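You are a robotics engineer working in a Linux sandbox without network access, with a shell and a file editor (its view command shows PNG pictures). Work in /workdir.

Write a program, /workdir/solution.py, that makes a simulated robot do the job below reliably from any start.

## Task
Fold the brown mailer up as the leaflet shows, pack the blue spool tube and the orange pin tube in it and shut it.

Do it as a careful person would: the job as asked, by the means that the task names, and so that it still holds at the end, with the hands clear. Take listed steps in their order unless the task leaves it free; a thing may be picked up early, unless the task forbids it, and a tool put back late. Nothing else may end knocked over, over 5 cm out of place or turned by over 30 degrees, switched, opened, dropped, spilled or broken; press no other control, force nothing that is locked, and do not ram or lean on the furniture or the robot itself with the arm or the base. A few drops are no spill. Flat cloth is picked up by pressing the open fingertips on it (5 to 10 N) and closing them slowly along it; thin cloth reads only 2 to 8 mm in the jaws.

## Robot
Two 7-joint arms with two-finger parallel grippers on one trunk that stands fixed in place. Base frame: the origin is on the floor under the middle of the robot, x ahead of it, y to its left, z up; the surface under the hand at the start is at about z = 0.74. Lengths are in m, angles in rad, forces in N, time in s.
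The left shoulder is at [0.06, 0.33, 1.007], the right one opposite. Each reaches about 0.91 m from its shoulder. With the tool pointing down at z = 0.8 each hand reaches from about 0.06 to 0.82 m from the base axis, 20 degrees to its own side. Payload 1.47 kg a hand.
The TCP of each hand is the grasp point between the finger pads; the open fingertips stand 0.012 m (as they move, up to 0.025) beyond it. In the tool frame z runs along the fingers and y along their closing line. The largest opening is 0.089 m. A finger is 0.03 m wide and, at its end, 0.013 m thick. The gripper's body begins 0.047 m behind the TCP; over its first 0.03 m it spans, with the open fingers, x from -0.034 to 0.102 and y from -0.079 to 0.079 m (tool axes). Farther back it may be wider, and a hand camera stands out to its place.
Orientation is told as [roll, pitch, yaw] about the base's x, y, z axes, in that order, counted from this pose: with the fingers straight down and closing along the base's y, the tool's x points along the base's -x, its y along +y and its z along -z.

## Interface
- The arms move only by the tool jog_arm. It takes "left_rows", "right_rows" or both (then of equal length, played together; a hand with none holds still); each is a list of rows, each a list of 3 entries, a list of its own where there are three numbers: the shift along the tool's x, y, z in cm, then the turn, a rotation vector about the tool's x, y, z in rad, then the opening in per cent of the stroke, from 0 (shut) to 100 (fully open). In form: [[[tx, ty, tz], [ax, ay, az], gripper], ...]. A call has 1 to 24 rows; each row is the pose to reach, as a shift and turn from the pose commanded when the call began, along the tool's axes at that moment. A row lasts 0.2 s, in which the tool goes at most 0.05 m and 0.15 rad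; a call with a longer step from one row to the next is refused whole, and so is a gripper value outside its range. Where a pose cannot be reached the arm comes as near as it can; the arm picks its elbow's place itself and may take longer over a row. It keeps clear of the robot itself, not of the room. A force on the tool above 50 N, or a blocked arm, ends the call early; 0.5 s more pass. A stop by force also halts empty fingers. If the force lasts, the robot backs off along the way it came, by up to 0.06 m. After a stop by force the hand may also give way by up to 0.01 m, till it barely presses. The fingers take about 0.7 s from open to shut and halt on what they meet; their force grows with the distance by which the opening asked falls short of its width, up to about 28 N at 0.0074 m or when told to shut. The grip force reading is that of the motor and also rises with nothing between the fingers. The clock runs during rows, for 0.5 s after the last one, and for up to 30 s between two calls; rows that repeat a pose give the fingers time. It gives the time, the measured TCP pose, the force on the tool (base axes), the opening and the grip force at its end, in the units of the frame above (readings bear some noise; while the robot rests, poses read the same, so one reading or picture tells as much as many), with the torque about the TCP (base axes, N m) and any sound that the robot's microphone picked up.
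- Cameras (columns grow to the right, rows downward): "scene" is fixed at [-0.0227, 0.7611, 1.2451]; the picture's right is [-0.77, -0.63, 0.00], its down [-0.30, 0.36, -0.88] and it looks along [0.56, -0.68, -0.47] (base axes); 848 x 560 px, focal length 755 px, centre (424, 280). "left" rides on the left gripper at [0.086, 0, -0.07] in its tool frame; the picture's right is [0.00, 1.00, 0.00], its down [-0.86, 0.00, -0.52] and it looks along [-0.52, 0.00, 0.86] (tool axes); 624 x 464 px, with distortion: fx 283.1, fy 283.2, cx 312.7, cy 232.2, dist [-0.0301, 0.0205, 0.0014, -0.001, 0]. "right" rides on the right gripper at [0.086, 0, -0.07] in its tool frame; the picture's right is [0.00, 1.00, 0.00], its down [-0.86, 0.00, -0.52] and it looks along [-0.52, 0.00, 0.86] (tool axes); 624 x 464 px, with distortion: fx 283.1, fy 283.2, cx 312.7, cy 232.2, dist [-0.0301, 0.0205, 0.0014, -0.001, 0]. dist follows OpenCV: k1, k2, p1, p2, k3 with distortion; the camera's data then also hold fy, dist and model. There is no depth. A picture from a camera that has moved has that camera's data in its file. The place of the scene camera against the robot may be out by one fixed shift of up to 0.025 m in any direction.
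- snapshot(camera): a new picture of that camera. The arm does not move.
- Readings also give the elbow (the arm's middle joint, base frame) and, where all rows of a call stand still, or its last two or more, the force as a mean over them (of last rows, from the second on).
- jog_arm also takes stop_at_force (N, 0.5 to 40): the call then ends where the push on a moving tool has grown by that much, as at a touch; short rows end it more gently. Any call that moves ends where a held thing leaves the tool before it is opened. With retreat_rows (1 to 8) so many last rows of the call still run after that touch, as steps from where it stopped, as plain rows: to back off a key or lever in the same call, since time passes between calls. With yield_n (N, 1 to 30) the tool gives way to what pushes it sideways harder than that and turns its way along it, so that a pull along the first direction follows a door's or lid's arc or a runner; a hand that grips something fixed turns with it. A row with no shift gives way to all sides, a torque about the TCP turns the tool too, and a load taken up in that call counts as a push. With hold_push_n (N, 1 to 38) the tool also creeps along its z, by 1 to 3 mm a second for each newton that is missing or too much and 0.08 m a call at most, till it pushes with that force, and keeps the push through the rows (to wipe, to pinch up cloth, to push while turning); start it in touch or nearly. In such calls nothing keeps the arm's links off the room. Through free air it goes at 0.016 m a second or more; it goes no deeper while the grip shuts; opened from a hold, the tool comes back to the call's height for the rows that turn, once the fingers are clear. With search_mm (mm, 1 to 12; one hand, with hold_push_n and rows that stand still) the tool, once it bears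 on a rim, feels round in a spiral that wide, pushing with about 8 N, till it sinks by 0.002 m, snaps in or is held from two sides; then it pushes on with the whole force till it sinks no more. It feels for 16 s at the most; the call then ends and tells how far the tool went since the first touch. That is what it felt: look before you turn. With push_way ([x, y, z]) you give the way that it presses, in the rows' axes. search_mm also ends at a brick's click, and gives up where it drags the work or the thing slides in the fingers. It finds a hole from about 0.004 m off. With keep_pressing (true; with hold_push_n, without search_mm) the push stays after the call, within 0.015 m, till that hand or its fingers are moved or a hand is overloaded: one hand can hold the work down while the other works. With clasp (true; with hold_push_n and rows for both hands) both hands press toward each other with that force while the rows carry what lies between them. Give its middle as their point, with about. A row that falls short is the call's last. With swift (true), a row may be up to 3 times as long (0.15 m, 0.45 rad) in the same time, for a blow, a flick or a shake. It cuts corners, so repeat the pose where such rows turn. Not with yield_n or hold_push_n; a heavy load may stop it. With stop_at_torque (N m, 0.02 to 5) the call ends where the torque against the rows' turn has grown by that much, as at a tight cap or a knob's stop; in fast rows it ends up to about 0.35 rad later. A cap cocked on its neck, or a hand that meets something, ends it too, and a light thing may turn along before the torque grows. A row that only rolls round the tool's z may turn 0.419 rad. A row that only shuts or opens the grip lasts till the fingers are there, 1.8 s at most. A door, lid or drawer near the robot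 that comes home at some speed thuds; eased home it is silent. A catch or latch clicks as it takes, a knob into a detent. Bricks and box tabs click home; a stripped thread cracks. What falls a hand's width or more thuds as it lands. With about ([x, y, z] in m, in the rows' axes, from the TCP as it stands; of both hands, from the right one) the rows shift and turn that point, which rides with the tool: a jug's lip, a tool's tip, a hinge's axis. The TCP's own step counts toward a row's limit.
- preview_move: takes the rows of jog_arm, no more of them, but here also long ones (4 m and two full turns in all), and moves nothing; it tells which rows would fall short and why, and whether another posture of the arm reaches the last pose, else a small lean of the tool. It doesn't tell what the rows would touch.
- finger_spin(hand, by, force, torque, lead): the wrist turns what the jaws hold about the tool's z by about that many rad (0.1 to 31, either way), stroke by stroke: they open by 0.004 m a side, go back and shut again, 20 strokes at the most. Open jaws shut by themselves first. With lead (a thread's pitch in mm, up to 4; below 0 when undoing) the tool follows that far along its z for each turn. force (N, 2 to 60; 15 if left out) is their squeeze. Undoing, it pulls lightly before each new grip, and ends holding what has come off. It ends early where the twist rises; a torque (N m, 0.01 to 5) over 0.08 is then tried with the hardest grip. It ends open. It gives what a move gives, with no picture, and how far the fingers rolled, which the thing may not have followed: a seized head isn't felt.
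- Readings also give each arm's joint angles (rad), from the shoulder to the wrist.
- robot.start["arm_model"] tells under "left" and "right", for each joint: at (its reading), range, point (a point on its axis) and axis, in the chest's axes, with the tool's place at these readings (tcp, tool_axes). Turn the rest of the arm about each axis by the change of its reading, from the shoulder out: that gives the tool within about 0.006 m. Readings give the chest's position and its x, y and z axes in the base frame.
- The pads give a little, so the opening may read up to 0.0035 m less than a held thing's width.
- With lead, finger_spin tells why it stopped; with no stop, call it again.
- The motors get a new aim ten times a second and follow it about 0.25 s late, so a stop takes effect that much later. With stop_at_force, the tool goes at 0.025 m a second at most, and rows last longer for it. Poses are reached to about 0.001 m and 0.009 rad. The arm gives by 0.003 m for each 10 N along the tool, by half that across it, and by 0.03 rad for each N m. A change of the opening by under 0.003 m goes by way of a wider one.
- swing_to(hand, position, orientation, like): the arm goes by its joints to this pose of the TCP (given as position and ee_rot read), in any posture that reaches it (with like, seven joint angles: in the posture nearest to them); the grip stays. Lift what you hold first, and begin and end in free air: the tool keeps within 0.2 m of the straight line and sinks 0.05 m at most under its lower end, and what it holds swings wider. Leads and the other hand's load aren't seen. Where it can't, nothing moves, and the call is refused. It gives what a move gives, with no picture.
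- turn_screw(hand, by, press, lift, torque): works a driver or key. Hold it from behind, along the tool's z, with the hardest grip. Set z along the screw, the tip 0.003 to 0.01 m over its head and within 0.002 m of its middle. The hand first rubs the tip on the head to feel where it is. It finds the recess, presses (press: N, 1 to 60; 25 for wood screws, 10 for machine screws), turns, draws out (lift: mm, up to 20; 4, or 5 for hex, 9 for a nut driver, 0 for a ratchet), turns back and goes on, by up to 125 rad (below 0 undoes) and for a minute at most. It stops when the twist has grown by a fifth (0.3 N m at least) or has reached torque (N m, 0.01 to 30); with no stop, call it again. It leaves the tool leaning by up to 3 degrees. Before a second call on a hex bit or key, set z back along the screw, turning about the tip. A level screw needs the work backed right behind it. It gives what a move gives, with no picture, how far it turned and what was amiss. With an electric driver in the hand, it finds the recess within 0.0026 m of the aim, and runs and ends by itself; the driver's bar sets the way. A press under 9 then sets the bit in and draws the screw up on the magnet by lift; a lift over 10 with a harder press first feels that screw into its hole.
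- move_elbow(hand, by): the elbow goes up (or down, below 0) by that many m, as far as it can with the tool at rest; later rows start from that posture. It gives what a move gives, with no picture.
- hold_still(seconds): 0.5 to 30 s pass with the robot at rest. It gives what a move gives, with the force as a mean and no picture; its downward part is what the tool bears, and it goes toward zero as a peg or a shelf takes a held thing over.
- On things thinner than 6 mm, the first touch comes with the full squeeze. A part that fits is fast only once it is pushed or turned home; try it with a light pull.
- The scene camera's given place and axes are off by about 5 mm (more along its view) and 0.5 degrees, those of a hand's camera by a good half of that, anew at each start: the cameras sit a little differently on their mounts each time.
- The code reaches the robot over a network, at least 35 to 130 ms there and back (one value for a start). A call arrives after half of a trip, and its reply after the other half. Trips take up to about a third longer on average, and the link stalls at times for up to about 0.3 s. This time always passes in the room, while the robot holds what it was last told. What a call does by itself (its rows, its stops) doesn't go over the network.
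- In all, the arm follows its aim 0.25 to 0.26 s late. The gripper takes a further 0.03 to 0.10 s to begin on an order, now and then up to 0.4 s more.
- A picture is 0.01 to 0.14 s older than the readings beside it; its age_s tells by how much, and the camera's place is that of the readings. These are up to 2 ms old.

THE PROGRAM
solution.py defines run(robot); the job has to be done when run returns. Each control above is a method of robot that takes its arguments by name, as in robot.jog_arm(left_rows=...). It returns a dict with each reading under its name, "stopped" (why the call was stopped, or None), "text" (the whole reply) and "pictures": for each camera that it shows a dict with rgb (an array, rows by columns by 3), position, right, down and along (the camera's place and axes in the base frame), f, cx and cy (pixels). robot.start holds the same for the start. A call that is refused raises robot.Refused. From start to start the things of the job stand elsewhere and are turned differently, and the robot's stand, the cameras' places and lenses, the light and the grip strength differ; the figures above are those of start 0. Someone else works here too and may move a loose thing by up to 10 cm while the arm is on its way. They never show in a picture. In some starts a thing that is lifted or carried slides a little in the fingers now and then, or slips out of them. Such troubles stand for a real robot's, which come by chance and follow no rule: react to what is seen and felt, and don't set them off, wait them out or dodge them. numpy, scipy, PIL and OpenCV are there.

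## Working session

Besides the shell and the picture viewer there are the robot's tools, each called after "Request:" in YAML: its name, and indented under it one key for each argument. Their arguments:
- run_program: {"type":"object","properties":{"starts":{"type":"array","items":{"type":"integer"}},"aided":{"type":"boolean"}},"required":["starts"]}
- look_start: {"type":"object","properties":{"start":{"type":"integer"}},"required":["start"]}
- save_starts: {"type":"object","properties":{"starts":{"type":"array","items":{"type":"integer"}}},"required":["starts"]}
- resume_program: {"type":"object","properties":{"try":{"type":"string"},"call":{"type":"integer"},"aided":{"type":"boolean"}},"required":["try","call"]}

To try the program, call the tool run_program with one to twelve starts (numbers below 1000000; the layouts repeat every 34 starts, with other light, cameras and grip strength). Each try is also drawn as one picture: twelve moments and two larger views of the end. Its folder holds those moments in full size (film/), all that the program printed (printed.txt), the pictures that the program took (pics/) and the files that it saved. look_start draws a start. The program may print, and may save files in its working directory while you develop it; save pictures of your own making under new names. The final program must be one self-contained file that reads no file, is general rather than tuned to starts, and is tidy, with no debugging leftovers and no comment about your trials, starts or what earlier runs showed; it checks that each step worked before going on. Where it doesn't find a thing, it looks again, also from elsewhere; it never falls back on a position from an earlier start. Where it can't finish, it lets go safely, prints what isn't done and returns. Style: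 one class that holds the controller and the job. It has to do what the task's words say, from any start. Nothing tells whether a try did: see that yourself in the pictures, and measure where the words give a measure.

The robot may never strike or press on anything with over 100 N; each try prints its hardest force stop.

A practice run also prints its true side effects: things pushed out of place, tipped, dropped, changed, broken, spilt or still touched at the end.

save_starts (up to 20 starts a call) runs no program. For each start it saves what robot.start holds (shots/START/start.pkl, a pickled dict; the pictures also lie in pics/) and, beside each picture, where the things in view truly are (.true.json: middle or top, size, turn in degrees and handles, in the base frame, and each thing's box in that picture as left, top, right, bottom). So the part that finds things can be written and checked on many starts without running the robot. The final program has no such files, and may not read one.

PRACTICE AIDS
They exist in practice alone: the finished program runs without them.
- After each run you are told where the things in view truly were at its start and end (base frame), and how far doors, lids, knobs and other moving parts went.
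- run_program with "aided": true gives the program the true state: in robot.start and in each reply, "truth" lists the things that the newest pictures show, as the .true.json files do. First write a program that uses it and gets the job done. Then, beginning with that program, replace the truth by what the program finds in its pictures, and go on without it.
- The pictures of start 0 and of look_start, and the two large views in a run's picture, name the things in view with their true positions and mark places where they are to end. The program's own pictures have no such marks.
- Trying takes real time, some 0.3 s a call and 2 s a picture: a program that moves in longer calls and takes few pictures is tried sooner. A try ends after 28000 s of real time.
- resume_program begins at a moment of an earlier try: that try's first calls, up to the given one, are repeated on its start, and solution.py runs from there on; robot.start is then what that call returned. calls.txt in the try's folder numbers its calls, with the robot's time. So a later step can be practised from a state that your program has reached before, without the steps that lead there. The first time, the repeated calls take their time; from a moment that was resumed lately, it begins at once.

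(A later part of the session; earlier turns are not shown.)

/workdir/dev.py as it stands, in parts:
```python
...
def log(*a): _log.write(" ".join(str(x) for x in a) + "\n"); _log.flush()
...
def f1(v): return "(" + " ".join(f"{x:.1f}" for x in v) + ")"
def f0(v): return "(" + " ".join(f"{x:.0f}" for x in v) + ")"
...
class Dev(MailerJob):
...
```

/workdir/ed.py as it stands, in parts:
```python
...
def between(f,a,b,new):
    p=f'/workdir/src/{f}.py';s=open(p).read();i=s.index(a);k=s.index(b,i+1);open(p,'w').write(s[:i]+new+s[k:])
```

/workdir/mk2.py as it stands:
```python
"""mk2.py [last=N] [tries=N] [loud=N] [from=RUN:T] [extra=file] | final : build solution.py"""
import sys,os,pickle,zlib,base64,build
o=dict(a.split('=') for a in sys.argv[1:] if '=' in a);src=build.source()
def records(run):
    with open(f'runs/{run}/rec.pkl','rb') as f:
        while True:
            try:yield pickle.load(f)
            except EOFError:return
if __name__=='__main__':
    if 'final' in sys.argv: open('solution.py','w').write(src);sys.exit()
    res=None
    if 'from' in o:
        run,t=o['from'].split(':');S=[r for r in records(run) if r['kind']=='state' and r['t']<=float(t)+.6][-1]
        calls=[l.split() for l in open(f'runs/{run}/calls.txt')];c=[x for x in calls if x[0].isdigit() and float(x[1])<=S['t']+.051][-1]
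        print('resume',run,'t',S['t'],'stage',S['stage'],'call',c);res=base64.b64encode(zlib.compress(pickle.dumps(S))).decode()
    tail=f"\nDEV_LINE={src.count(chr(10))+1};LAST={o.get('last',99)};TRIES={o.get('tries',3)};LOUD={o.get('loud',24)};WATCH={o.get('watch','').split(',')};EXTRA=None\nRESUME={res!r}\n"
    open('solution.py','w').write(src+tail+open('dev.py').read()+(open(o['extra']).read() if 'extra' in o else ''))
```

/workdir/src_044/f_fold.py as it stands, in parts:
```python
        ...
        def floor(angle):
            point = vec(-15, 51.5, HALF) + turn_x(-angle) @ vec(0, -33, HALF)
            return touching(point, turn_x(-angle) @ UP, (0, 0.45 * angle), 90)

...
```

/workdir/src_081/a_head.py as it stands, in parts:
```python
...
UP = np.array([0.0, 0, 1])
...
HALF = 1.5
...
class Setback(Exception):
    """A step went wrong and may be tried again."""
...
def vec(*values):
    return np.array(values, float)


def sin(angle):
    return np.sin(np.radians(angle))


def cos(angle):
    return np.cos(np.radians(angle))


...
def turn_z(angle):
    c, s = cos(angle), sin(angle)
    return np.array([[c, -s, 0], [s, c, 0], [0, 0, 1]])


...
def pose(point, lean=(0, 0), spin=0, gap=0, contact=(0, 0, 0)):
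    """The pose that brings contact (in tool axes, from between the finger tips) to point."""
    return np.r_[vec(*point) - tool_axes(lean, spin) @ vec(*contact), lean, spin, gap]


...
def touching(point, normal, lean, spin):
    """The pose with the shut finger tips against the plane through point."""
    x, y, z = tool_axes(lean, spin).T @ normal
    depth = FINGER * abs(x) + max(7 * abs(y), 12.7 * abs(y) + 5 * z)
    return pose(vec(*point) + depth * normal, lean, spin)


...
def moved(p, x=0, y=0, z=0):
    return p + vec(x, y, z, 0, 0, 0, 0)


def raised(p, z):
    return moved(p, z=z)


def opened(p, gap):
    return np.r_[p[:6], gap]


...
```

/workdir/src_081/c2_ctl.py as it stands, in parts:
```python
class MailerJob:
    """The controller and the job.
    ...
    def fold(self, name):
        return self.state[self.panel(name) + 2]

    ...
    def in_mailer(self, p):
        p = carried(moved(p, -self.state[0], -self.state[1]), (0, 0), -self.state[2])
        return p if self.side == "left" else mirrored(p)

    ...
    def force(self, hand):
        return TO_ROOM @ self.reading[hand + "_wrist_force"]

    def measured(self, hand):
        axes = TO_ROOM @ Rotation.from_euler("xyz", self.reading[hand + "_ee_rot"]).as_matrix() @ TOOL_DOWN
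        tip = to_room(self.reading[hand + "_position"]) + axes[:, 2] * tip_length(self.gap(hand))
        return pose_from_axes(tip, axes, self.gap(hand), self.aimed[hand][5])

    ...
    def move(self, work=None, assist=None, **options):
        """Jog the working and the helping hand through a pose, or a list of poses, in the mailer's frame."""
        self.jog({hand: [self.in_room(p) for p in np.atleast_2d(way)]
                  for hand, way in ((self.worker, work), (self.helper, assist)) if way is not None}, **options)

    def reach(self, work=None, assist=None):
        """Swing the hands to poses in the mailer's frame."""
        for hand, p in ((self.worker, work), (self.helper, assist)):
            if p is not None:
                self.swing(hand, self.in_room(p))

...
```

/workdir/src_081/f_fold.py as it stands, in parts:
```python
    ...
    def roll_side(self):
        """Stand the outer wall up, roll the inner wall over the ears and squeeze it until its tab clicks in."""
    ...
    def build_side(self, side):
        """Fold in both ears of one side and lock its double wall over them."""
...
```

Request:
resume_program:
  try: "081_start253"
  call: 256
  aided: true

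```text
start 253: the program ran to its end; ended at 518 s after 19 calls; force stops 0; side effects: sample box front is still touched; sample box left inner is still touched; picture: runs/082_start253/film.png
truly, at the start (base frame, m): brown mailer middle [0.458, 0.203, 0.741], turned -125.0 degrees; blue spool tube middle [0.544, 0.433, 0.753], turned -149.0 degrees; brown mailer inside top [0.461, 0.2, 0.743], turned -125.0 degrees; orange pin tube middle [0.483, -0.143, 0.753], turned -25.0 degrees; brown mailer left front ear middle [0.454, 0.336, 0.741], turned to -0.0 degrees (shut 90.0, open 0.0); brown mailer left wall top middle [0.544, 0.327, 0.741], turned to -0.0 degrees (shut 90.0, open 0.0); brown mailer left outer wall middle [0.525, 0.3, 0.741], turned to -0.0 degrees (shut 90.0, open 0.0); brown mailer left inner wall middle [0.562, 0.353, 0.741], turned to -0.0 degrees (shut 90.0, open 0.0); brown mailer right inner wall middle [0.354, 0.053, 0.741], turned to -0.0 degrees (shut 90.0, open 0.0); brown mailer front wall middle [0.391, 0.249, 0.741], turned to 0.0 degrees (shut 90.0, open 0.0); brown mailer right wall top middle [0.372, 0.079, 0.741], turned to -0.0 degrees (shut 90.0, open 0.0); brown mailer right back ear middle [0.462, 0.069, 0.741], turned to 0.0 degrees (shut 90.0, open 0.0); brown mailer right outer wall middle [0.39, 0.106, 0.741], turned to -0.0 degrees (shut 90.0, open 0.0); brown mailer right lid wing middle [0.534, 0.03, 0.741], turned to 0.0 degrees (shut 90.0, open 0.0); brown mailer left back ear middle [0.584, 0.246, 0.741], turned to 0.0 degrees (shut 90.0, open 0.0); brown mailer right front ear middle [0.331, 0.16, 0.741], turned to -0.0 degrees (shut 90.0, open 0.0)
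truly, at the end (base frame, m): brown mailer middle [0.437, 0.057, 0.742], turned -89.0 degrees; blue spool tube middle [0.545, 0.458, 0.753], turned -180.0 degrees; brown mailer inside top [0.441, 0.057, 0.743], turned -89.0 degrees; orange pin tube middle [0.657, -0.14, 0.753], turned 0.0 degrees; brown mailer front wall middle [0.384, 0.056, 0.771], turned to 86.8 degrees (shut 90.0, open 0.0); brown mailer right lid wing middle [0.495, -0.041, 0.851], turned to 0.1 degrees (shut 90.0, open 0.0); brown mailer left front ear middle [0.406, 0.142, 0.771], turned to 87.2 degrees (shut 90.0, open 0.0); brown mailer left inner wall middle [0.436, 0.131, 0.798], turned to 69.8 degrees (shut 90.0, open 0.0); brown mailer right front ear middle [0.403, -0.042, 0.771], turned to 51.8 degrees (shut 90.0, open 0.0); brown mailer left outer wall middle [0.436, 0.154, 0.77], turned to 72.7 degrees (shut 90.0, open 0.0); brown mailer right back ear middle [0.488, -0.05, 0.77], turned to 10.0 degrees (shut 90.0, open 0.0); brown mailer left wall top middle [0.436, 0.161, 0.801], turned to 49.0 degrees (shut 90.0, open 0.0); brown mailer left back ear middle [0.468, 0.143, 0.772], turned to 87.3 degrees (shut 90.0, open 0.0); brown mailer right outer wall middle [0.439, -0.061, 0.742], turned to 0.4 degrees (shut 90.0, open 0.0); brown mailer back wall middle [0.491, 0.057, 0.772], turned to 85.7 degrees (shut 90.0, open 0.0); brown mailer right wall top middle [0.439, -0.094, 0.742], turned to 0.6 degrees (shut 90.0, open 0.0)
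truly, parts that move: brown mailer left front ear turns from 90 (shut) to 0 (open) degrees: -0 at the start, -6.3 to 156.7 on the way, 87.2 at the end; brown mailer left wall top turns from 90 (shut) to 0 (open) degrees: -0 at the start, -0.3 to 99.4 on the way, 49 at the end; brown mailer left outer wall turns from 90 (shut) to 0 (open) degrees: -0 at the start, -0.1 to 90.4 on the way, 72.7 at the end; brown mailer left inner wall turns from 90 (shut) to 0 (open) degrees: -0 at the start, -0 to 101.1 on the way, 69.8 at the end; brown mailer right inner wall turns from 90 (shut) to 0 (open) degrees: -0 at the start, -0 to 1.2 on the way, 0.7 at the end; brown mailer front wall turns from 90 (shut) to 0 (open) degrees: 0 at the start, 0 to 137.9 on the way, 86.8 at the end; brown mailer right wall top turns from 90 (shut) to 0 (open) degrees: -0 at the start, -0.4 to 1.7 on the way, 0.6 at the end; brown mailer right back ear turns from 90 (shut) to 0 (open) degrees: 0 at the start, -31 to 10 on the way, 10 at the end
stalled 508 d(-20.8 -4.5 1.1) (0 1 1 86 86 67 10) tilt 0 (-80.9 -7.3 19.7 -0.5 -0.2 -89.9 6.7) F(-4 1 0) F(2 -0 6) False
lift 23 510 d(-18.8 -4.5 1.1) (0 1 1 86 85 68 10) tilt 1 (-81.3 -7.4 22.3 -0.3 -0.3 -89.9 6.7) F(-5 -0 -2) F(1 -0 7) False
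ease 512 d(-20.8 -5.5 0.1) (0 1 1 86 85 62 10) tilt 0 (-84.5 -7.1 20.0 0.2 -0.0 -90.2 6.3) F(1 2 -1) F(1 -1 6) False
down 515 d(-20.8 -5.5 1.1) (0 1 1 86 87 65 10) tilt 0 (-82.4 -5.6 10.2 -0.3 -0.2 -89.9 6.2) F(-1 2 8) F(0 2 5) False
off 517 d(-20.8 -6.5 1.1) (0 1 nan 86 87 52 10) tilt 0 (-86.0 -6.3 76.8 0.1 0.0 -89.9 24.0) F(-1 0 -0) F(1 0 5) False
```

```bash
cd /workdir && cat ed.py; cat > e90.py <<'E'
from ed import *
between('f_fold','    def roll_side(self):','    def build_side(self, side):','''    def roll_side(self):
        """Stand the outer wall up and roll the inner wall over the ears, until both are between the jaws."""
        def along(angle):
            return vec(-cos(angle), 0, sin(angle))

        def behind_end(outer, top, depth=16):
            total = outer + top
            normal = vec(-sin(total), 0, -cos(total))
            spin, gap = np.interp(total, (46, 90, 180), (-52, -62, -82)), np.interp(top, (30, 90), (30, 62))
            end = vec(-88.3, -4, HALF) + 59 * along(outer) + 6.7 * along(outer + top / 2) + 57.6 * along(total)
            if total < 90:
                finger = touching(end + HALF * normal - depth * UP, vec(-1, 0, 0), (0, 0), spin)
            else:
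                finger = touching(end + HALF * normal - depth * along(total), normal, (0, 0), spin)
            return opened(moved(finger, gap / 2 * sin(spin), -gap / 2 * cos(spin)), gap)

        def astride(outer, gap=82):
            return pose(vec(-91, -8, -11) + 61 * along(outer) + gap / 2 * along(168), (-12, 0), -90, gap)

        start = np.clip(self.fold("outer"), 35, 58)
        if self.fold("top") > 30:
            before = moved(astride(start), -8)
            self.reach(raised(before, 90))
            self.move([raised(before, 60), before], speed=12, hold=1)
            self.move([astride(a) for a in (start, 65, 78, 90)] + [astride(90, 56)], speed=8, hold=3)
        else:
            before = moved(behind_end(start, 0, 24), -18)
            self.reach(raised(before, 70))
            self.move([moved(before, -5, 0, 30), before])
            self.move([behind_end(start, 0, 24), behind_end(60, 0, 21), behind_end(75, 0, 18), behind_end(90, 0)],
                      speed=20, hold=3)
            self.move([behind_end(91, top) for top in (15, 30, 45, 60, 75, 90)], speed=10, hold=5)
        self.lock_side()

    def lock_side(self):
        """Squeeze the double wall and push its tab home. The jaws rise as they shut, or the tab sticks on the floor."""
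        def jaws(z, gap, outside=-89.5):
            return pose((outside + gap / 2, -8, z), (0, 0), -90, gap)

        def squeeze(low, high):
            self.move([jaws(low + 1, 32), jaws(low, 26)], speed=4, hold=3)
            self.move([jaws((low + high) / 2, 18), jaws(high, 10), opened(jaws(high, 10), 0)], speed=3, hold=4)
            return self.gap(self.worker) < 13

        self.move([jaws(44, 54, -93), jaws(27, 43)], speed=8, hold=3)
        if not (squeeze(18, 20) or squeeze(15, 23) or squeeze(14, 26)):
            raise Setback("the inner wall sticks")
        self.move(opened(jaws(20, 10), 5.5), hold=4)
        self.move([opened(jaws(z, 10), 5.5) for z in (10, 5)], speed=4, hold=4)
        self.move([opened(jaws(16, 10), 5.5), opened(jaws(16, 10), 24), opened(jaws(76, 10), 24)])
        top = pose((-84, -8, 62), (0, 0), -90)
        self.move([raised(top, 14), raised(top, 8)], hold=2)
        self.move(raised(top, -8), speed=3, hold=3)
        self.move([raised(top, 20), moved(top, -80, 0, 60)])

''')
E
PYTHONPATH=. python3 e90.py; sed -n '/def roll_side/,/def build_side/p' src/f_fold* | tail -8
cat > x14.py <<'E'
def jaws(z, gap, outside=-89.5):
    return pose((outside + gap / 2, -8, z), (0, 0), -90, gap)
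def show(s, tag):
    log("  X", tag, f"{s.robot.t:.0f}", f1(s.in_mailer(s.measured(s.worker))), *(f"F{f0(turn_z(-s.state[2]) @ s.force(h))}" for h in (s.worker, s.helper)))
def _lock(self):
    if getattr(self, "did", 0): return MailerJob.lock_side(self)
    self.did = 1
    def squeeze(low, high, out=-89.5):
        self.move([jaws(low + 1, 32, out), jaws(low, 26, out)], speed=4, hold=3); show(self, f"  at {low}")
        self.move([jaws((low + high) / 2, 18, out), jaws(high, 10, out), opened(jaws(high, 10, out), 0)], speed=3, hold=4); show(self, f"sq {low} {high} {out}")
        return self.gap(self.worker) < 13
    self.move([jaws(44, 54, -93), jaws(27, 43)], speed=8, hold=3)
    for bad in ((19, 16, -88), (18, 18, -87.5), (21, 15, -89.5)):
        if not squeeze(*bad):
            squeeze(15, 23, bad[2]) or squeeze(14, 26, bad[2])
    raise Setback("injected")
Dev.lock_side = _lock
E
python3 mk2.py last=3 extra=x14.py loud=22
```

```text
def sub(f,a,b,n=1):
    p=f'/workdir/src/{f}.py' if '.' not in f else '/workdir/'+f;s=open(p).read();assert s.count(a)>=1,(f,a[:60]);assert n==0 or s.count(a)==n,(f,a[:60],s.count(a));open(p,'w').write(s.replace(a,b))
def between(f,a,b,new):
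    p=f'/workdir/src/{f}.py';s=open(p).read();i=s.index(a);k=s.index(b,i+1);open(p,'w').write(s[:i]+new+s[k:])
        self.move([opened(jaws(z, 10), 5.5) for z in (10, 5)], speed=4, hold=4)
        self.move([opened(jaws(16, 10), 5.5), opened(jaws(16, 10), 24), opened(jaws(76, 10), 24)])
        top = pose((-84, -8, 62), (0, 0), -90)
        self.move([raised(top, 14), raised(top, 8)], hold=2)
        self.move(raised(top, -8), speed=3, hold=3)
        self.move([raised(top, 20), moved(top, -80, 0, 60)])

    def build_side(self, side):
```

Request:
run_program:
  starts: [284,296,297,299,300,302]
  aided: true

```text
start 284: the program ran to its end; ended at 400 s after 205 calls; force stops 0; side effects: none; picture: runs/083_start284/film.png
truly, at the start (base frame, m): brown mailer middle [0.595, -0.025, 0.741], turned -135.0 degrees; blue spool tube middle [0.417, 0.175, 0.753], turned 112.0 degrees; brown mailer inside top [0.598, -0.028, 0.743], turned -135.0 degrees; orange pin tube middle [0.519, -0.293, 0.753], turned -111.0 degrees; brown mailer right inner wall middle [0.465, -0.154, 0.741], turned to -0.0 degrees (shut 90.0, open 0.0); brown mailer right wall top middle [0.488, -0.131, 0.741], turned to -0.0 degrees (shut 90.0, open 0.0); brown mailer right outer wall middle [0.511, -0.108, 0.741], turned to -0.0 degrees (shut 90.0, open 0.0); brown mailer right front ear middle [0.463, -0.044, 0.741], turned to -0.0 degrees (shut 90.0, open 0.0); brown mailer front wall middle [0.538, 0.032, 0.741], turned to 0.0 degrees (shut 90.0, open 0.0); brown mailer right back ear middle [0.575, -0.157, 0.741], turned to 0.0 degrees (shut 90.0, open 0.0); brown mailer left front ear middle [0.615, 0.107, 0.741], turned to -0.0 degrees (shut 90.0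, open 0.0); brown mailer right lid wing middle [0.638, -0.208, 0.741], turned to 0.0 degrees (shut 90.0, open 0.0); brown mailer back wall middle [0.652, -0.083, 0.741], turned to -0.0 degrees (shut 90.0, open 0.0); brown mailer left outer wall middle [0.679, 0.058, 0.741], turned to -0.0 degrees (shut 90.0, open 0.0); brown mailer left wall top middle [0.702, 0.081, 0.741], turned to -0.0 degrees (shut 90.0, open 0.0); brown mailer lid middle [0.708, -0.139, 0.741], turned to -0.0 degrees (shut 90.0, open 0.0)
truly, at the end (base frame, m): brown mailer middle [0.443, 0.039, 0.741], turned -90.0 degrees; blue spool tube middle [0.48, 0.425, 0.753], turned 180.0 degrees; brown mailer inside top [0.447, 0.039, 0.743], turned -90.0 degrees; orange pin tube middle [0.519, -0.346, 0.753], turned -180.0 degrees; brown mailer right lid wing middle [0.503, -0.059, 0.85], turned to 0.3 degrees (shut 90.0, open 0.0); brown mailer left lid wing middle [0.502, 0.138, 0.85], turned to 1.3 degrees (shut 90.0, open 0.0); brown mailer left wall top middle [0.443, 0.124, 0.801], turned to 83.3 degrees (shut 90.0, open 0.0); brown mailer left outer wall middle [0.443, 0.128, 0.771], turned to 89.5 degrees (shut 90.0, open 0.0); brown mailer right front ear middle [0.392, -0.069, 0.77], turned to -0.7 degrees (shut 90.0, open 0.0); brown mailer right inner wall middle [0.444, -0.144, 0.744], turned to 0.8 degrees (shut 90.0, open 0.0); brown mailer right back ear middle [0.504, -0.067, 0.769], turned to -15.2 degrees (shut 90.0, open 0.0); brown mailer left inner wall middle [0.443, 0.12, 0.773], turned to 96.0 degrees (shut 90.0, open 0.0); brown mailer right wall top middle [0.444, -0.112, 0.742], turned to 1.1 degrees (shut 90.0, open 0.0); brown mailer left back ear middle [0.475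, 0.124, 0.771], turned to 89.4 degrees (shut 90.0, open 0.0); brown mailer right outer wall middle [0.444, -0.079, 0.742], turned to 0.8 degrees (shut 90.0, open 0.0); brown mailer tuck flap middle [0.507, 0.039, 0.926], turned to 0.3 degrees (shut 90.0, open 0.0)
truly, parts that move: brown mailer right inner wall turns from 90 (shut) to 0 (open) degrees: -0 at the start, -0 to 0.9 on the way, 0.8 at the end; brown mailer right wall top turns from 90 (shut) to 0 (open) degrees: -0 at the start, -0.3 to 1.1 on the way, 1.1 at the end; brown mailer right outer wall turns from 90 (shut) to 0 (open) degrees: -0 at the start, -0.1 to 2.8 on the way, 0.8 at the end; brown mailer right front ear turns from 90 (shut) to 0 (open) degrees: -0 at the start, -6 to 0.1 on the way, -0.7 at the end; brown mailer front wall turns from 90 (shut) to 0 (open) degrees: 0 at the start, -0.1 to 137.7 on the way, 89.9 at the end; brown mailer right back ear turns from 90 (shut) to 0 (open) degrees: 0 at the start, -35.4 to 0.2 on the way, -15.2 at the end; brown mailer left front ear turns from 90 (shut) to 0 (open) degrees: -0 at the start, -6 to 158.6 on the way, 89.4 at the end; brown mailer right lid wing turns from 90 (shut) to 0 (open) degrees: 0 at the start, 0 to 0.4 on the way, 0.3 at the end
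The mailer is folded, packed and shut.

start 296: the program ran to its end; ended at 370 s after 188 calls; force stops 0; side effects: none; picture: runs/083_start296/film.png
truly, at the start (base frame, m): brown mailer middle [0.544, -0.059, 0.741], turned -97.0 degrees; blue spool tube middle [0.507, 0.253, 0.753], turned 137.0 degrees; brown mailer inside top [0.548, -0.059, 0.743], turned -97.0 degrees; orange pin tube middle [0.635, -0.27, 0.753], turned -138.0 degrees; brown mailer left front ear middle [0.479, 0.058, 0.741], turned to -0.0 degrees (shut 90.0, open 0.0); brown mailer left inner wall middle [0.568, 0.123, 0.741], turned to -0.0 degrees (shut 90.0, open 0.0); brown mailer left wall top middle [0.563, 0.091, 0.741], turned to -0.0 degrees (shut 90.0, open 0.0); brown mailer left outer wall middle [0.559, 0.058, 0.741], turned to -0.0 degrees (shut 90.0, open 0.0); brown mailer right front ear middle [0.452, -0.155, 0.741], turned to -0.0 degrees (shut 90.0, open 0.0); brown mailer right inner wall middle [0.521, -0.24, 0.741], turned to -0.0 degrees (shut 90.0, open 0.0); brown mailer right wall top middle [0.525, -0.208, 0.741], turned to -0.0 degrees (shut 90.0, open 0.0); brown mailer right outer wall middle [0.529, -0.176, 0.741], turned to -0.0 degrees (shut 90.0, open 0.0); brown mailer front wall middle [0.464, -0.049, 0.741], turned to 0.0 degrees (shut 90.0, open 0.0); brown mailer left back ear middle [0.637, 0.038, 0.741], turned to 0.0 degrees (shut 90.0, open 0.0); brown mailer right back ear middle [0.61, -0.175, 0.741], turned to 0.0 degrees (shut 90.0, open 0.0); brown mailer back wall middle [0.625, -0.069, 0.741], turned to -0.0 degrees (shut 90.0, open 0.0)
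truly, at the end (base frame, m): brown mailer middle [0.458, 0.038, 0.741], turned -89.0 degrees; blue spool tube middle [0.528, 0.426, 0.753], turned 180.0 degrees; brown mailer inside top [0.462, 0.038, 0.743], turned -89.0 degrees; orange pin tube middle [0.669, -0.27, 0.753], turned -180.0 degrees; brown mailer right lid wing middle [0.516, -0.06, 0.851], turned to 0.4 degrees (shut 90.0, open 0.0); brown mailer left lid wing middle [0.513, 0.137, 0.851], turned to 1.4 degrees (shut 90.0, open 0.0); brown mailer left wall top middle [0.457, 0.123, 0.801], turned to 82.9 degrees (shut 90.0, open 0.0); brown mailer right front ear middle [0.407, -0.07, 0.77], turned to -0.9 degrees (shut 90.0, open 0.0); brown mailer left outer wall middle [0.457, 0.127, 0.771], turned to 89.5 degrees (shut 90.0, open 0.0); brown mailer right back ear middle [0.518, -0.068, 0.769], turned to -14.7 degrees (shut 90.0, open 0.0); brown mailer right inner wall middle [0.46, -0.145, 0.744], turned to 1.0 degrees (shut 90.0, open 0.0); brown mailer left inner wall middle [0.457, 0.119, 0.773], turned to 96.4 degrees (shut 90.0, open 0.0); brown mailer right wall top middle [0.459, -0.113, 0.742], turned to 1.1 degrees (shut 90.0, open 0.0); brown mailer left back ear middle [0.488, 0.123, 0.771], turned to 89.4 degrees (shut 90.0, open 0.0); brown mailer right outer wall middle [0.459, -0.08, 0.742], turned to 0.7 degrees (shut 90.0, open 0.0); brown mailer tuck flap middle [0.518, 0.039, 0.926], turned to 0.5 degrees (shut 90.0, open 0.0)
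truly, parts that move: brown mailer left front ear turns from 90 (shut) to 0 (open) degrees: -0 at the start, -3.3 to 158.9 on the way, 89.4 at the end; brown mailer left inner wall turns from 90 (shut) to 0 (open) degrees: -0 at the start, -0 to 110.1 on the way, 96.4 at the end; brown mailer left wall top turns from 90 (shut) to 0 (open) degrees: -0 at the start, -0 to 99.4 on the way, 82.9 at the end; brown mailer left outer wall turns from 90 (shut) to 0 (open) degrees: -0 at the start, -0.1 to 90.4 on the way, 89.5 at the end; brown mailer right front ear turns from 90 (shut) to 0 (open) degrees: -0 at the start, -3.3 to -0 on the way, -0.9 at the end; brown mailer right inner wall turns from 90 (shut) to 0 (open) degrees: -0 at the start, -0 to 1.1 on the way, 1 at the end; brown mailer right wall top turns from 90 (shut) to 0 (open) degrees: -0 at the start, -0.3 to 1.4 on the way, 1.1 at the end; brown mailer right outer wall turns from 90 (shut) to 0 (open) degrees: -0 at the start, -0.1 to 2.8 on the way, 0.7 at the end
The mailer is folded, packed and shut.

start 297: the program ran to its end; ended at 366 s after 184 calls; force stops 0; side effects: none; picture: runs/083_start297/film.png
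truly, at the start (base frame, m): brown mailer middle [0.514, -0.014, 0.741], turned -81.0 degrees; blue spool tube middle [0.513, 0.349, 0.753], turned -176.0 degrees; brown mailer inside top [0.518, -0.013, 0.743], turned -81.0 degrees; orange pin tube middle [0.488, -0.274, 0.753], turned 28.0 degrees; brown mailer right front ear middle [0.453, -0.133, 0.741], turned to -0.0 degrees (shut 90.0, open 0.0); brown mailer right inner wall middle [0.544, -0.195, 0.741], turned to -0.0 degrees (shut 90.0, open 0.0); brown mailer right wall top middle [0.539, -0.163, 0.741], turned to -0.0 degrees (shut 90.0, open 0.0); brown mailer left inner wall middle [0.485, 0.166, 0.741], turned to -0.0 degrees (shut 90.0, open 0.0); brown mailer right outer wall middle [0.534, -0.131, 0.741], turned to -0.0 degrees (shut 90.0, open 0.0); brown mailer left wall top middle [0.49, 0.135, 0.741], turned to -0.0 degrees (shut 90.0, open 0.0); brown mailer left front ear middle [0.419, 0.079, 0.741], turned to -0.0 degrees (shut 90.0, open 0.0); brown mailer left outer wall middle [0.495, 0.102, 0.741], turned to -0.0 degrees (shut 90.0, open 0.0); brown mailer front wall middle [0.435, -0.027, 0.741], turned to 0.0 degrees (shut 90.0, open 0.0); brown mailer right back ear middle [0.61, -0.107, 0.741], turned to 0.0 degrees (shut 90.0, open 0.0); brown mailer left back ear middle [0.576, 0.105, 0.741], turned to 0.0 degrees (shut 90.0, open 0.0); brown mailer back wall middle [0.595, -0.001, 0.741], turned to -0.0 degrees (shut 90.0, open 0.0)
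truly, at the end (base frame, m): brown mailer middle [0.441, 0.038, 0.741], turned -90.0 degrees; blue spool tube middle [0.514, 0.425, 0.753], turned -179.0 degrees; brown mailer inside top [0.445, 0.038, 0.743], turned -90.0 degrees; orange pin tube middle [0.487, -0.345, 0.753], turned 0.0 degrees; brown mailer right lid wing middle [0.501, -0.061, 0.85], turned to 0.4 degrees (shut 90.0, open 0.0); brown mailer left lid wing middle [0.501, 0.136, 0.85], turned to 1.3 degrees (shut 90.0, open 0.0); brown mailer left wall top middle [0.441, 0.123, 0.801], turned to 82.8 degrees (shut 90.0, open 0.0); brown mailer right back ear middle [0.501, -0.069, 0.769], turned to -14.7 degrees (shut 90.0, open 0.0); brown mailer right front ear middle [0.39, -0.07, 0.77], turned to -0.7 degrees (shut 90.0, open 0.0); brown mailer left outer wall middle [0.441, 0.126, 0.771], turned to 89.5 degrees (shut 90.0, open 0.0); brown mailer right inner wall middle [0.441, -0.145, 0.744], turned to 0.9 degrees (shut 90.0, open 0.0); brown mailer left inner wall middle [0.441, 0.119, 0.773], turned to 96.4 degrees (shut 90.0, open 0.0); brown mailer right wall top middle [0.441, -0.113, 0.742], turned to 1.1 degrees (shut 90.0, open 0.0); brown mailer left back ear middle [0.473, 0.123, 0.771], turned to 89.4 degrees (shut 90.0, open 0.0); brown mailer right outer wall middle [0.441, -0.08, 0.742], turned to 0.8 degrees (shut 90.0, open 0.0); brown mailer tuck flap middle [0.507, 0.038, 0.926], turned to 0.4 degrees (shut 90.0, open 0.0)
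truly, parts that move: brown mailer right front ear turns from 90 (shut) to 0 (open) degrees: -0 at the start, -5.1 to 0.1 on the way, -0.7 at the end; brown mailer right inner wall turns from 90 (shut) to 0 (open) degrees: -0 at the start, -0 to 0.9 on the way, 0.9 at the end; brown mailer right wall top turns from 90 (shut) to 0 (open) degrees: -0 at the start, -0.3 to 1.2 on the way, 1.1 at the end; brown mailer left inner wall turns from 90 (shut) to 0 (open) degrees: -0 at the start, -0 to 109.6 on the way, 96.4 at the end; brown mailer right outer wall turns from 90 (shut) to 0 (open) degrees: -0 at the start, -0 to 2.8 on the way, 0.8 at the end; brown mailer left wall top turns from 90 (shut) to 0 (open) degrees: -0 at the start, -0 to 97.7 on the way, 82.8 at the end; brown mailer left front ear turns from 90 (shut) to 0 (open) degrees: -0 at the start, -5.1 to 156.8 on the way, 89.4 at the end; brown mailer left outer wall turns from 90 (shut) to 0 (open) degrees: -0 at the start, -0.1 to 90.4 on the way, 89.5 at the end
The mailer is folded, packed and shut.

start 299: the program ran to its end; ended at 370 s after 186 calls; force stops 0; side effects: none; picture: runs/083_start299/film.png
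truly, at the start (base frame, m): brown mailer middle [0.463, -0.039, 0.741], turned -99.0 degrees; blue spool tube middle [0.458, 0.308, 0.753], turned -50.0 degrees; brown mailer inside top [0.467, -0.04, 0.743], turned -99.0 degrees; orange pin tube middle [0.499, -0.283, 0.753], turned 155.0 degrees; brown mailer right inner wall middle [0.434, -0.22, 0.741], turned to -0.0 degrees (shut 90.0, open 0.0); brown mailer right wall top middle [0.439, -0.188, 0.741], turned to -0.0 degrees (shut 90.0, open 0.0); brown mailer right back ear middle [0.525, -0.157, 0.741], turned to 0.0 degrees (shut 90.0, open 0.0); brown mailer right outer wall middle [0.444, -0.156, 0.741], turned to -0.0 degrees (shut 90.0, open 0.0); brown mailer right lid wing middle [0.606, -0.161, 0.741], turned to 0.0 degrees (shut 90.0, open 0.0); brown mailer right front ear middle [0.367, -0.133, 0.741], turned to -0.0 degrees (shut 90.0, open 0.0); brown mailer back wall middle [0.543, -0.052, 0.741], turned to -0.0 degrees (shut 90.0, open 0.0); brown mailer left inner wall middle [0.491, 0.142, 0.741], turned to -0.0 degrees (shut 90.0, open 0.0); brown mailer left wall top middle [0.486, 0.11, 0.741], turned to -0.0 degrees (shut 90.0, open 0.0); brown mailer lid middle [0.621, -0.064, 0.741], turned to -0.0 degrees (shut 90.0, open 0.0); brown mailer left front ear middle [0.401, 0.079, 0.741], turned to -0.0 degrees (shut 90.0, open 0.0); brown mailer left outer wall middle [0.481, 0.078, 0.741], turned to -0.0 degrees (shut 90.0, open 0.0)
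truly, at the end (base frame, m): brown mailer middle [0.444, 0.038, 0.741], turned -90.0 degrees; blue spool tube middle [0.477, 0.425, 0.753], turned 0.0 degrees; brown mailer inside top [0.448, 0.038, 0.743], turned -90.0 degrees; orange pin tube middle [0.5, -0.345, 0.753], turned 180.0 degrees; brown mailer right lid wing middle [0.504, -0.061, 0.85], turned to 0.4 degrees (shut 90.0, open 0.0); brown mailer left lid wing middle [0.505, 0.136, 0.85], turned to 1.3 degrees (shut 90.0, open 0.0); brown mailer left wall top middle [0.445, 0.124, 0.801], turned to 81.1 degrees (shut 90.0, open 0.0); brown mailer left outer wall middle [0.445, 0.127, 0.771], turned to 89.6 degrees (shut 90.0, open 0.0); brown mailer right front ear middle [0.391, -0.069, 0.77], turned to -0.6 degrees (shut 90.0, open 0.0); brown mailer right back ear middle [0.503, -0.069, 0.769], turned to -14.8 degrees (shut 90.0, open 0.0); brown mailer right inner wall middle [0.442, -0.144, 0.744], turned to 0.9 degrees (shut 90.0, open 0.0); brown mailer left inner wall middle [0.445, 0.12, 0.773], turned to 98.1 degrees (shut 90.0, open 0.0); brown mailer right wall top middle [0.443, -0.113, 0.742], turned to 1.1 degrees (shut 90.0, open 0.0); brown mailer left back ear middle [0.476, 0.123, 0.771], turned to 89.4 degrees (shut 90.0, open 0.0); brown mailer right outer wall middle [0.443, -0.08, 0.742], turned to 0.7 degrees (shut 90.0, open 0.0); brown mailer tuck flap middle [0.512, 0.038, 0.925], turned to 0.2 degrees (shut 90.0, open 0.0)
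truly, parts that move: brown mailer right inner wall turns from 90 (shut) to 0 (open) degrees: -0 at the start, -0 to 1 on the way, 0.9 at the end; brown mailer right wall top turns from 90 (shut) to 0 (open) degrees: -0 at the start, -0.3 to 1.3 on the way, 1.1 at the end; brown mailer right back ear turns from 90 (shut) to 0 (open) degrees: 0 at the start, -33.9 to 0.2 on the way, -14.8 at the end; brown mailer right outer wall turns from 90 (shut) to 0 (open) degrees: -0 at the start, -0.1 to 2.8 on the way, 0.7 at the end; brown mailer right lid wing turns from 90 (shut) to 0 (open) degrees: 0 at the start, 0 to 0.5 on the way, 0.4 at the end; brown mailer right front ear turns from 90 (shut) to 0 (open) degrees: -0 at the start, -7.1 to 0.1 on the way, -0.6 at the end; brown mailer back wall turns from 90 (shut) to 0 (open) degrees: -0 at the start, -0 to 149.8 on the way, 85.1 at the end; brown mailer left inner wall turns from 90 (shut) to 0 (open) degrees: -0 at the start, -0 to 110 on the way, 98.1 at the end
The mailer is folded, packed and shut.

start 300: the program ran to its end; ended at 370 s after 180 calls; force stops 0; side effects: none; picture: runs/083_start300/film.png
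truly, at the start (base frame, m): brown mailer middle [0.528, -0.059, 0.741], turned -67.0 degrees; blue spool tube middle [0.518, 0.22, 0.753], turned 68.0 degrees; brown mailer inside top [0.532, -0.057, 0.743], turned -67.0 degrees; orange pin tube middle [0.419, -0.251, 0.753], turned -115.0 degrees; brown mailer left inner wall middle [0.456, 0.109, 0.741], turned to -0.0 degrees (shut 90.0, open 0.0); brown mailer left wall top middle [0.468, 0.08, 0.741], turned to -0.0 degrees (shut 90.0, open 0.0); brown mailer left outer wall middle [0.481, 0.05, 0.741], turned to -0.0 degrees (shut 90.0, open 0.0); brown mailer left back ear middle [0.559, 0.071, 0.741], turned to 0.0 degrees (shut 90.0, open 0.0); brown mailer left front ear middle [0.412, 0.008, 0.741], turned to -0.0 degrees (shut 90.0, open 0.0); brown mailer left lid wing middle [0.637, 0.095, 0.741], turned to 0.0 degrees (shut 90.0, open 0.0); brown mailer front wall middle [0.454, -0.091, 0.741], turned to 0.0 degrees (shut 90.0, open 0.0); brown mailer back wall middle [0.603, -0.027, 0.741], turned to -0.0 degrees (shut 90.0, open 0.0); brown mailer right front ear middle [0.498, -0.189, 0.741], turned to -0.0 degrees (shut 90.0, open 0.0); brown mailer lid middle [0.675, 0.005, 0.741], turned to -0.0 degrees (shut 90.0, open 0.0); brown mailer right outer wall middle [0.575, -0.167, 0.741], turned to -0.0 degrees (shut 90.0, open 0.0); brown mailer right wall top middle [0.588, -0.197, 0.741], turned to -0.0 degrees (shut 90.0, open 0.0)
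truly, at the end (base frame, m): brown mailer middle [0.444, 0.039, 0.741], turned -90.0 degrees; blue spool tube middle [0.674, 0.22, 0.753], turned 180.0 degrees; brown mailer inside top [0.448, 0.039, 0.743], turned -90.0 degrees; orange pin tube middle [0.479, -0.345, 0.753], turned -180.0 degrees; brown mailer right lid wing middle [0.502, -0.06, 0.85], turned to 0.3 degrees (shut 90.0, open 0.0); brown mailer left lid wing middle [0.503, 0.137, 0.85], turned to 1.1 degrees (shut 90.0, open 0.0); brown mailer left wall top middle [0.444, 0.124, 0.801], turned to 82.8 degrees (shut 90.0, open 0.0); brown mailer right front ear middle [0.391, -0.069, 0.77], turned to -0.8 degrees (shut 90.0, open 0.0); brown mailer left outer wall middle [0.444, 0.127, 0.771], turned to 89.5 degrees (shut 90.0, open 0.0); brown mailer right back ear middle [0.503, -0.068, 0.769], turned to -16.0 degrees (shut 90.0, open 0.0); brown mailer right inner wall middle [0.443, -0.144, 0.744], turned to 0.9 degrees (shut 90.0, open 0.0); brown mailer left inner wall middle [0.444, 0.12, 0.773], turned to 96.5 degrees (shut 90.0, open 0.0); brown mailer right wall top middle [0.443, -0.112, 0.742], turned to 1.1 degrees (shut 90.0, open 0.0); brown mailer left back ear middle [0.475, 0.124, 0.771], turned to 89.4 degrees (shut 90.0, open 0.0); brown mailer right outer wall middle [0.443, -0.079, 0.742], turned to 0.8 degrees (shut 90.0, open 0.0); brown mailer tuck flap middle [0.508, 0.038, 0.926], turned to 0.5 degrees (shut 90.0, open 0.0)
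truly, parts that move: brown mailer left inner wall turns from 90 (shut) to 0 (open) degrees: -0 at the start, -0 to 110.1 on the way, 96.5 at the end; brown mailer left wall top turns from 90 (shut) to 0 (open) degrees: -0 at the start, -0 to 98.5 on the way, 82.8 at the end; brown mailer left outer wall turns from 90 (shut) to 0 (open) degrees: -0 at the start, -0.1 to 90.4 on the way, 89.5 at the end; brown mailer left back ear turns from 90 (shut) to 0 (open) degrees: 0 at the start, -37.1 to 148 on the way, 89.4 at the end; brown mailer left front ear turns from 90 (shut) to 0 (open) degrees: -0 at the start, -4.2 to 159 on the way, 89.4 at the end; brown mailer left lid wing turns from 90 (shut) to 0 (open) degrees: 0 at the start, 0 to 3.9 on the way, 1.1 at the end; brown mailer front wall turns from 90 (shut) to 0 (open) degrees: 0 at the start, 0 to 136.8 on the way, 89.8 at the end; brown mailer back wall turns from 90 (shut) to 0 (open) degrees: -0 at the start, -0 to 150.6 on the way, 85.9 at the end
The mailer is folded, packed and shut.

start 302: the program ran to its end; ended at 369 s after 187 calls; force stops 0; side effects: none; picture: runs/083_start302/film.png
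truly, at the start (base frame, m): brown mailer middle [0.532, -0.004, 0.741], turned -140.0 degrees; blue spool tube middle [0.527, 0.352, 0.753], turned -156.0 degrees; brown mailer inside top [0.535, -0.007, 0.743], turned -140.0 degrees; orange pin tube middle [0.691, -0.275, 0.753], turned -79.0 degrees; brown mailer right lid wing middle [0.561, -0.19, 0.741], turned to 0.0 degrees (shut 90.0, open 0.0); brown mailer right back ear middle [0.502, -0.134, 0.741], turned to 0.0 degrees (shut 90.0, open 0.0); brown mailer tuck flap middle [0.685, -0.184, 0.741], turned to -0.0 degrees (shut 90.0, open 0.0); brown mailer lid middle [0.636, -0.127, 0.741], turned to -0.0 degrees (shut 90.0, open 0.0); brown mailer front wall middle [0.48, 0.058, 0.741], turned to 0.0 degrees (shut 90.0, open 0.0); brown mailer back wall middle [0.585, -0.066, 0.741], turned to -0.0 degrees (shut 90.0, open 0.0); brown mailer left front ear middle [0.563, 0.126, 0.741], turned to -0.0 degrees (shut 90.0, open 0.0); brown mailer right outer wall middle [0.442, -0.08, 0.741], turned to -0.0 degrees (shut 90.0, open 0.0); brown mailer right wall top middle [0.417, -0.101, 0.741], turned to -0.0 degrees (shut 90.0, open 0.0); brown mailer right inner wall middle [0.393, -0.122, 0.741], turned to -0.0 degrees (shut 90.0, open 0.0); brown mailer right front ear middle [0.399, -0.012, 0.741], turned to -0.0 degrees (shut 90.0, open 0.0); brown mailer left lid wing middle [0.711, -0.063, 0.741], turned to 0.0 degrees (shut 90.0, open 0.0)
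truly, at the end (base frame, m): brown mailer middle [0.457, 0.038, 0.741], turned -90.0 degrees; blue spool tube middle [0.53, 0.425, 0.753], turned 180.0 degrees; brown mailer inside top [0.461, 0.038, 0.743], turned -90.0 degrees; orange pin tube middle [0.687, -0.295, 0.753], turned -180.0 degrees; brown mailer right lid wing middle [0.515, -0.061, 0.85], turned to 0.3 degrees (shut 90.0, open 0.0); brown mailer left lid wing middle [0.515, 0.136, 0.85], turned to 1.0 degrees (shut 90.0, open 0.0); brown mailer left wall top middle [0.457, 0.123, 0.801], turned to 84.4 degrees (shut 90.0, open 0.0); brown mailer right front ear middle [0.405, -0.07, 0.77], turned to -0.8 degrees (shut 90.0, open 0.0); brown mailer left outer wall middle [0.457, 0.126, 0.771], turned to 89.5 degrees (shut 90.0, open 0.0); brown mailer right inner wall middle [0.457, -0.145, 0.744], turned to 0.8 degrees (shut 90.0, open 0.0); brown mailer right back ear middle [0.516, -0.069, 0.769], turned to -14.7 degrees (shut 90.0, open 0.0); brown mailer left inner wall middle [0.457, 0.119, 0.772], turned to 94.9 degrees (shut 90.0, open 0.0); brown mailer right wall top middle [0.457, -0.113, 0.742], turned to 1.1 degrees (shut 90.0, open 0.0); brown mailer left back ear middle [0.488, 0.123, 0.771], turned to 89.4 degrees (shut 90.0, open 0.0); brown mailer right outer wall middle [0.457, -0.08, 0.742], turned to 0.8 degrees (shut 90.0, open 0.0); brown mailer tuck flap middle [0.52, 0.038, 0.926], turned to 0.4 degrees (shut 90.0, open 0.0)
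truly, parts that move: brown mailer right lid wing turns from 90 (shut) to 0 (open) degrees: 0 at the start, 0 to 0.4 on the way, 0.3 at the end; brown mailer right back ear turns from 90 (shut) to 0 (open) degrees: 0 at the start, -34.5 to 0.2 on the way, -14.7 at the end; brown mailer tuck flap turns from 90 (shut) to 0 (open) degrees: -0 at the start, -0 to 0.7 on the way, 0.4 at the end; brown mailer lid turns from 90 (shut) to 0 (open) degrees: -0 at the start, -0 to 14.7 on the way, 0.8 at the end; brown mailer front wall turns from 90 (shut) to 0 (open) degrees: 0 at the start, 0 to 136.8 on the way, 89.9 at the end; brown mailer back wall turns from 90 (shut) to 0 (open) degrees: -0 at the start, -0 to 149.9 on the way, 85.8 at the end; brown mailer left front ear turns from 90 (shut) to 0 (open) degrees: -0 at the start, -4.3 to 159.4 on the way, 89.4 at the end; brown mailer right outer wall turns from 90 (shut) to 0 (open) degrees: -0 at the start, -0 to 2.7 on the way, 0.8 at the end
The mailer is folded, packed and shut.
```

```bash
cd /workdir && for s in 284 296 297 299 300 302; do echo == $s; sed -n '/> roll_side/,$p' runs/083_start$s/log.txt | cut -c1-190; done
```

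```text
== 284
> roll_side l 347
  X   at 19 365 (-75.8 -8.1 20.4 -0.1 -0.1 -89.9 26.8) F(-1 1 3) F(0 -1 7)
  X sq 19 16 -88 367 (-81.7 -7.9 20.3 -0.7 -0.2 -90.0 15.9) F(-1 -3 12) F(0 -1 7)
  X   at 15 369 (-75.2 -8.4 15.4 0.0 0.2 -90.1 26.9) F(-2 -2 -0) F(0 -0 6)
  X sq 15 23 -88 372 (-83.9 -8.1 21.0 0.5 -0.0 -90.2 10.0) F(-3 0 -7) F(2 -1 7)
   374 roll_side:1579 lF(-3 0 1) g26.4 rF(2 -0 7) g2.6  heard: click
  X   at 18 374 (-74.6 -7.8 19.1 0.0 -0.2 -90.0 26.4) F(-3 0 1) F(2 -0 7)
  X sq 18 18 -87.5 377 (-83.0 -7.5 18.6 0.3 -0.0 -90.2 9.5) F(-3 -0 3) F(3 -0 5)
  X   at 21 379 (-76.4 -8.1 21.2 0.3 -0.1 -89.8 26.5) F(0 1 -0) F(1 -1 7)
  X sq 21 15 -89.5 382 (-84.4 -7.7 16.2 -0.1 0.0 -90.1 9.4) F(0 -0 6) F(1 0 6)
  SETBACK injected
  track 389 (-40.0 445.3 0.4) err(0.0 1.3 0.4) sh0.68 bw=85 lbe=87? lt=92/83 li=94 rbe=-15
  track 400 (-39.5 444.2 0.3) err(-0.5 1.2 0.3) sh0.98 bw=85? lt=93/83 li=93/96 rbe=-15
PRINT The mailer is folded, packed and shut.
== end t=400 real=556
== 296
> roll_side l 322
  X   at 19 336 (-76.7 -7.2 20.8 -0.0 0.2 -90.0 24.4) F(-4 1 6) F(4 -1 8)
  X sq 19 16 -88 339 (-80.2 -6.9 21.2 -0.9 -0.1 -90.2 18.5) F(-0 -1 13) F(2 -0 7)
  X   at 15 341 (-75.8 -8.2 15.9 0.2 0.2 -90.2 26.8) F(-3 0 1) F(2 -1 7)
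  X sq 15 23 -88 344 (-85.1 -8.6 20.6 0.4 -0.0 -90.2 9.3) F(-3 1 -5) F(3 -2 6)
   346 roll_side:1579 lF(-3 0 2) g26.5 rF(2 -0 7) g2.6  heard: click
  X   at 18 346 (-74.7 -7.0 19.3 0.1 -0.3 -90.1 26.5) F(-3 0 2) F(2 -0 7)
  X sq 18 18 -87.5 349 (-83.0 -7.4 18.8 0.2 -0.0 -90.2 9.8) F(-4 -0 4) F(3 -1 7)
  X   at 21 351 (-76.4 -8.9 20.7 0.3 -0.1 -90.0 26.1) F(-0 -0 -0) F(2 -3 7)
  X sq 21 15 -89.5 354 (-83.8 -9.2 15.3 0.1 0.3 -90.2 9.7) F(-1 -0 4) F(0 0 6)
  SETBACK injected
  track 359 (-39.7 460.3 0.6) err(-0.7 1.3 -0.4) sh0.56 lbe=85? lt=90/83 li=97 rbe=-15
  track 369 (-38.2 458.9 0.4) err(-0.2 0.9 -0.6) sh0.97 lt=90/83 li=90/96 rbe=-15
PRINT The mailer is folded, packed and shut.
== end t=369 real=513
== 297
> roll_side l 317
  X   at 19 336 (-75.5 -8.0 19.1 0.2 0.2 -90.3 25.8) F(-1 -0 0) F(3 -2 8)
  X sq 19 16 -88 338 (-83.2 -7.5 19.4 -0.0 -0.3 -90.3 9.7) F(-5 -2 9) F(2 -1 7)
  X   at 18 340 (-75.5 -8.1 18.1 0.2 0.1 -90.0 26.2) F(-3 -1 -1) F(2 -0 7)
   343 roll_side:1579 lF(-2 0 2) g9.5 rF(3 -1 8) g3.0  heard: click
  X sq 18 18 -87.5 343 (-82.9 -8.1 17.9 0.1 -0.0 -90.5 9.5) F(-2 0 2) F(3 -1 8)
  X   at 21 345 (-76.4 -8.1 20.9 0.1 -0.0 -90.1 25.4) F(0 0 -0) F(-1 2 5)
  X sq 21 15 -89.5 348 (-84.3 -7.9 15.7 -0.1 0.0 -90.3 9.6) F(2 1 2) F(1 -0 6)
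  SETBACK injected
  track 353 (-40.4 445.4 0.1) err(-0.4 1.4 0.1) sh0.66 bw=86 lbe=82? lt=94/83 li=93/96 rbe=-15
  track 365 (-38.0 443.2 0.1) err(0.0 2.2 0.1) sh0.98 bw=86? lt=91/83 li=90/96 rbe=-15
PRINT The mailer is folded, packed and shut.
== end t=365 real=492
== 299
> roll_side l 317
   334 roll_side:1579 lF(-1 0 1) g26.1 rF(1 -1 0) g2.7 stopped in row 6 (left hand): the held thing left the tool; the commanded pose is now the measured one stopped in row 6 (left hand): th
  X   at 19 335 (-76.3 -6.9 20.5 0.1 -0.0 -90.1 26.6) F(-2 2 3) F(-0 -1 7)
  X sq 19 16 -88 338 (-81.4 -6.7 20.4 -0.7 -0.3 -90.2 17.3) F(-1 -2 10) F(1 -2 6)
  X   at 15 340 (-77.1 -7.7 14.8 0.0 0.2 -90.1 23.6) F(-4 -0 2) F(1 -1 5)
  X sq 15 23 -88 342 (-84.5 -8.0 20.0 0.4 0.1 -90.1 9.1) F(-4 1 -5) F(3 -2 7)
  X   at 18 345 (-75.1 -7.3 18.5 0.0 0.0 -90.2 26.4) F(-3 1 1) F(3 -0 6)
  X sq 18 18 -87.5 348 (-83.2 -7.3 18.3 0.0 0.0 -90.4 9.5) F(-4 1 4) F(3 -2 6)
  X   at 21 350 (-76.3 -7.9 20.7 -0.2 -0.1 -90.3 26.0) F(-1 0 0) F(2 0 7)
   352 roll_side:1579 lF(0 0 3) g9.7 rF(1 -0 5) g3.0  heard: click
  X sq 21 15 -89.5 352 (-84.3 -7.3 15.6 0.1 -0.1 -90.2 9.7) F(0 0 3) F(1 -0 5)
  SETBACK injected
  track 358 (-38.7 446.2 0.4) err(1.3 1.2 0.4) sh0.63 bw=86 lt=91/81 li=95/98 rbe=-15
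  track 370 (-37.3 445.1 -0.3) err(0.7 1.1 -0.3) sh0.97 bw=86? lt=91/81 li=90/98 rbe=-15
PRINT The mailer is folded, packed and shut.
== end t=370 real=513
== 300
> roll_side l 322
  X   at 19 341 (-75.6 -8.1 19.5 0.1 0.1 -90.0 26.9) F(-2 -0 -1) F(-0 -1 8)
  X sq 19 16 -88 344 (-83.7 -7.1 19.5 0.1 -0.2 -90.0 9.4) F(-4 -2 7) F(-0 1 6)
  X   at 18 346 (-74.8 -7.9 18.8 0.3 -0.1 -90.3 25.9) F(-3 1 0) F(1 0 7)
   348 roll_side:1579 lF(-1 0 2) g9.5 rF(3 -0 8) g2.9  heard: click
  X sq 18 18 -87.5 348 (-82.9 -7.8 18.6 -0.1 0.0 -90.3 9.5) F(-1 0 2) F(3 -0 8)
  X   at 21 351 (-76.4 -7.9 21.4 -0.0 -0.1 -90.0 26.1) F(1 0 0) F(1 -0 8)
  X sq 21 15 -89.5 353 (-83.7 -7.9 15.6 0.1 -0.2 -90.2 9.2) F(1 0 2) F(-1 0 7)
  SETBACK injected
  track 359 (-40.5 445.5 -0.1) err(-0.5 0.5 -0.1) sh0.54 bw=86 lbe=85? lt=92/83 li=94 rbe=-17
  track 370 (-39.5 443.7 -0.2) err(-0.5 -0.3 -0.2) sh0.97 bw=86? lt=91/83 li=90/96 rbe=-16
PRINT The mailer is folded, packed and shut.
== end t=370 real=508
== 302
> roll_side l 324
  X   at 19 341 (-75.9 -7.7 19.9 0.2 0.0 -89.9 26.9) F(-2 1 3) F(1 -1 6)
   343 roll_side:1579 lF(-5 -1 8) g9.9 rF(2 -0 6) g2.8  heard: click
  X sq 19 16 -88 343 (-84.5 -7.5 18.2 0.2 0.1 -90.0 9.9) F(-5 -1 8) F(2 -1 6)
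  X   at 18 345 (-75.3 -8.1 19.3 0.1 -0.1 -90.0 26.2) F(-3 1 0) F(2 -1 5)
  X sq 18 18 -87.5 348 (-83.7 -7.8 18.6 0.2 -0.1 -90.2 9.6) F(-3 -0 3) F(3 -1 5)
  X   at 21 350 (-76.3 -7.8 21.3 -0.1 -0.2 -89.8 25.5) F(-0 0 -0) F(1 -0 5)
  X sq 21 15 -89.5 353 (-84.3 -7.5 14.5 0.2 -0.1 -90.3 9.5) F(-3 -3 2) F(2 1 5)
  SETBACK injected
  track 358 (-39.0 457.8 -0.0) err(0.0 -0.2 -0.0) sh0.54 bw=86 lbe=85? lt=94/84 li=93 rbe=-16
  track 368 (-38.3 456.4 -0.2) err(-0.3 -0.6 -0.2) sh0.97 bw=86? lt=91/84 li=90/95 rbe=-15
PRINT The mailer is folded, packed and shut.
== end t=368 real=501
```

```bash
cd /workdir && cat > x15.py <<'E'
def jaws(z, gap, outside=-89.5):
    return pose((outside + gap / 2, -8, z), (0, 0), -90, gap)
def _lock(self):
    did = self.__dict__.setdefault("did", set())
    if self.side in did: return MailerJob.lock_side(self)
    did.add(self.side)
    self.move([jaws(44, 54, -93), jaws(27, 43)], speed=8, hold=3)
    if self.side == "left":
        self.move([jaws(19, 32), jaws(18, 26), jaws(19, 19)], speed=4, hold=20)
    raise Setback("injected")
Dev.lock_side = _lock
E
python3 mk2.py extra=x15.py loud=26; rm -rf src_083; cp -r src src_083
```

```text
(no output)
```

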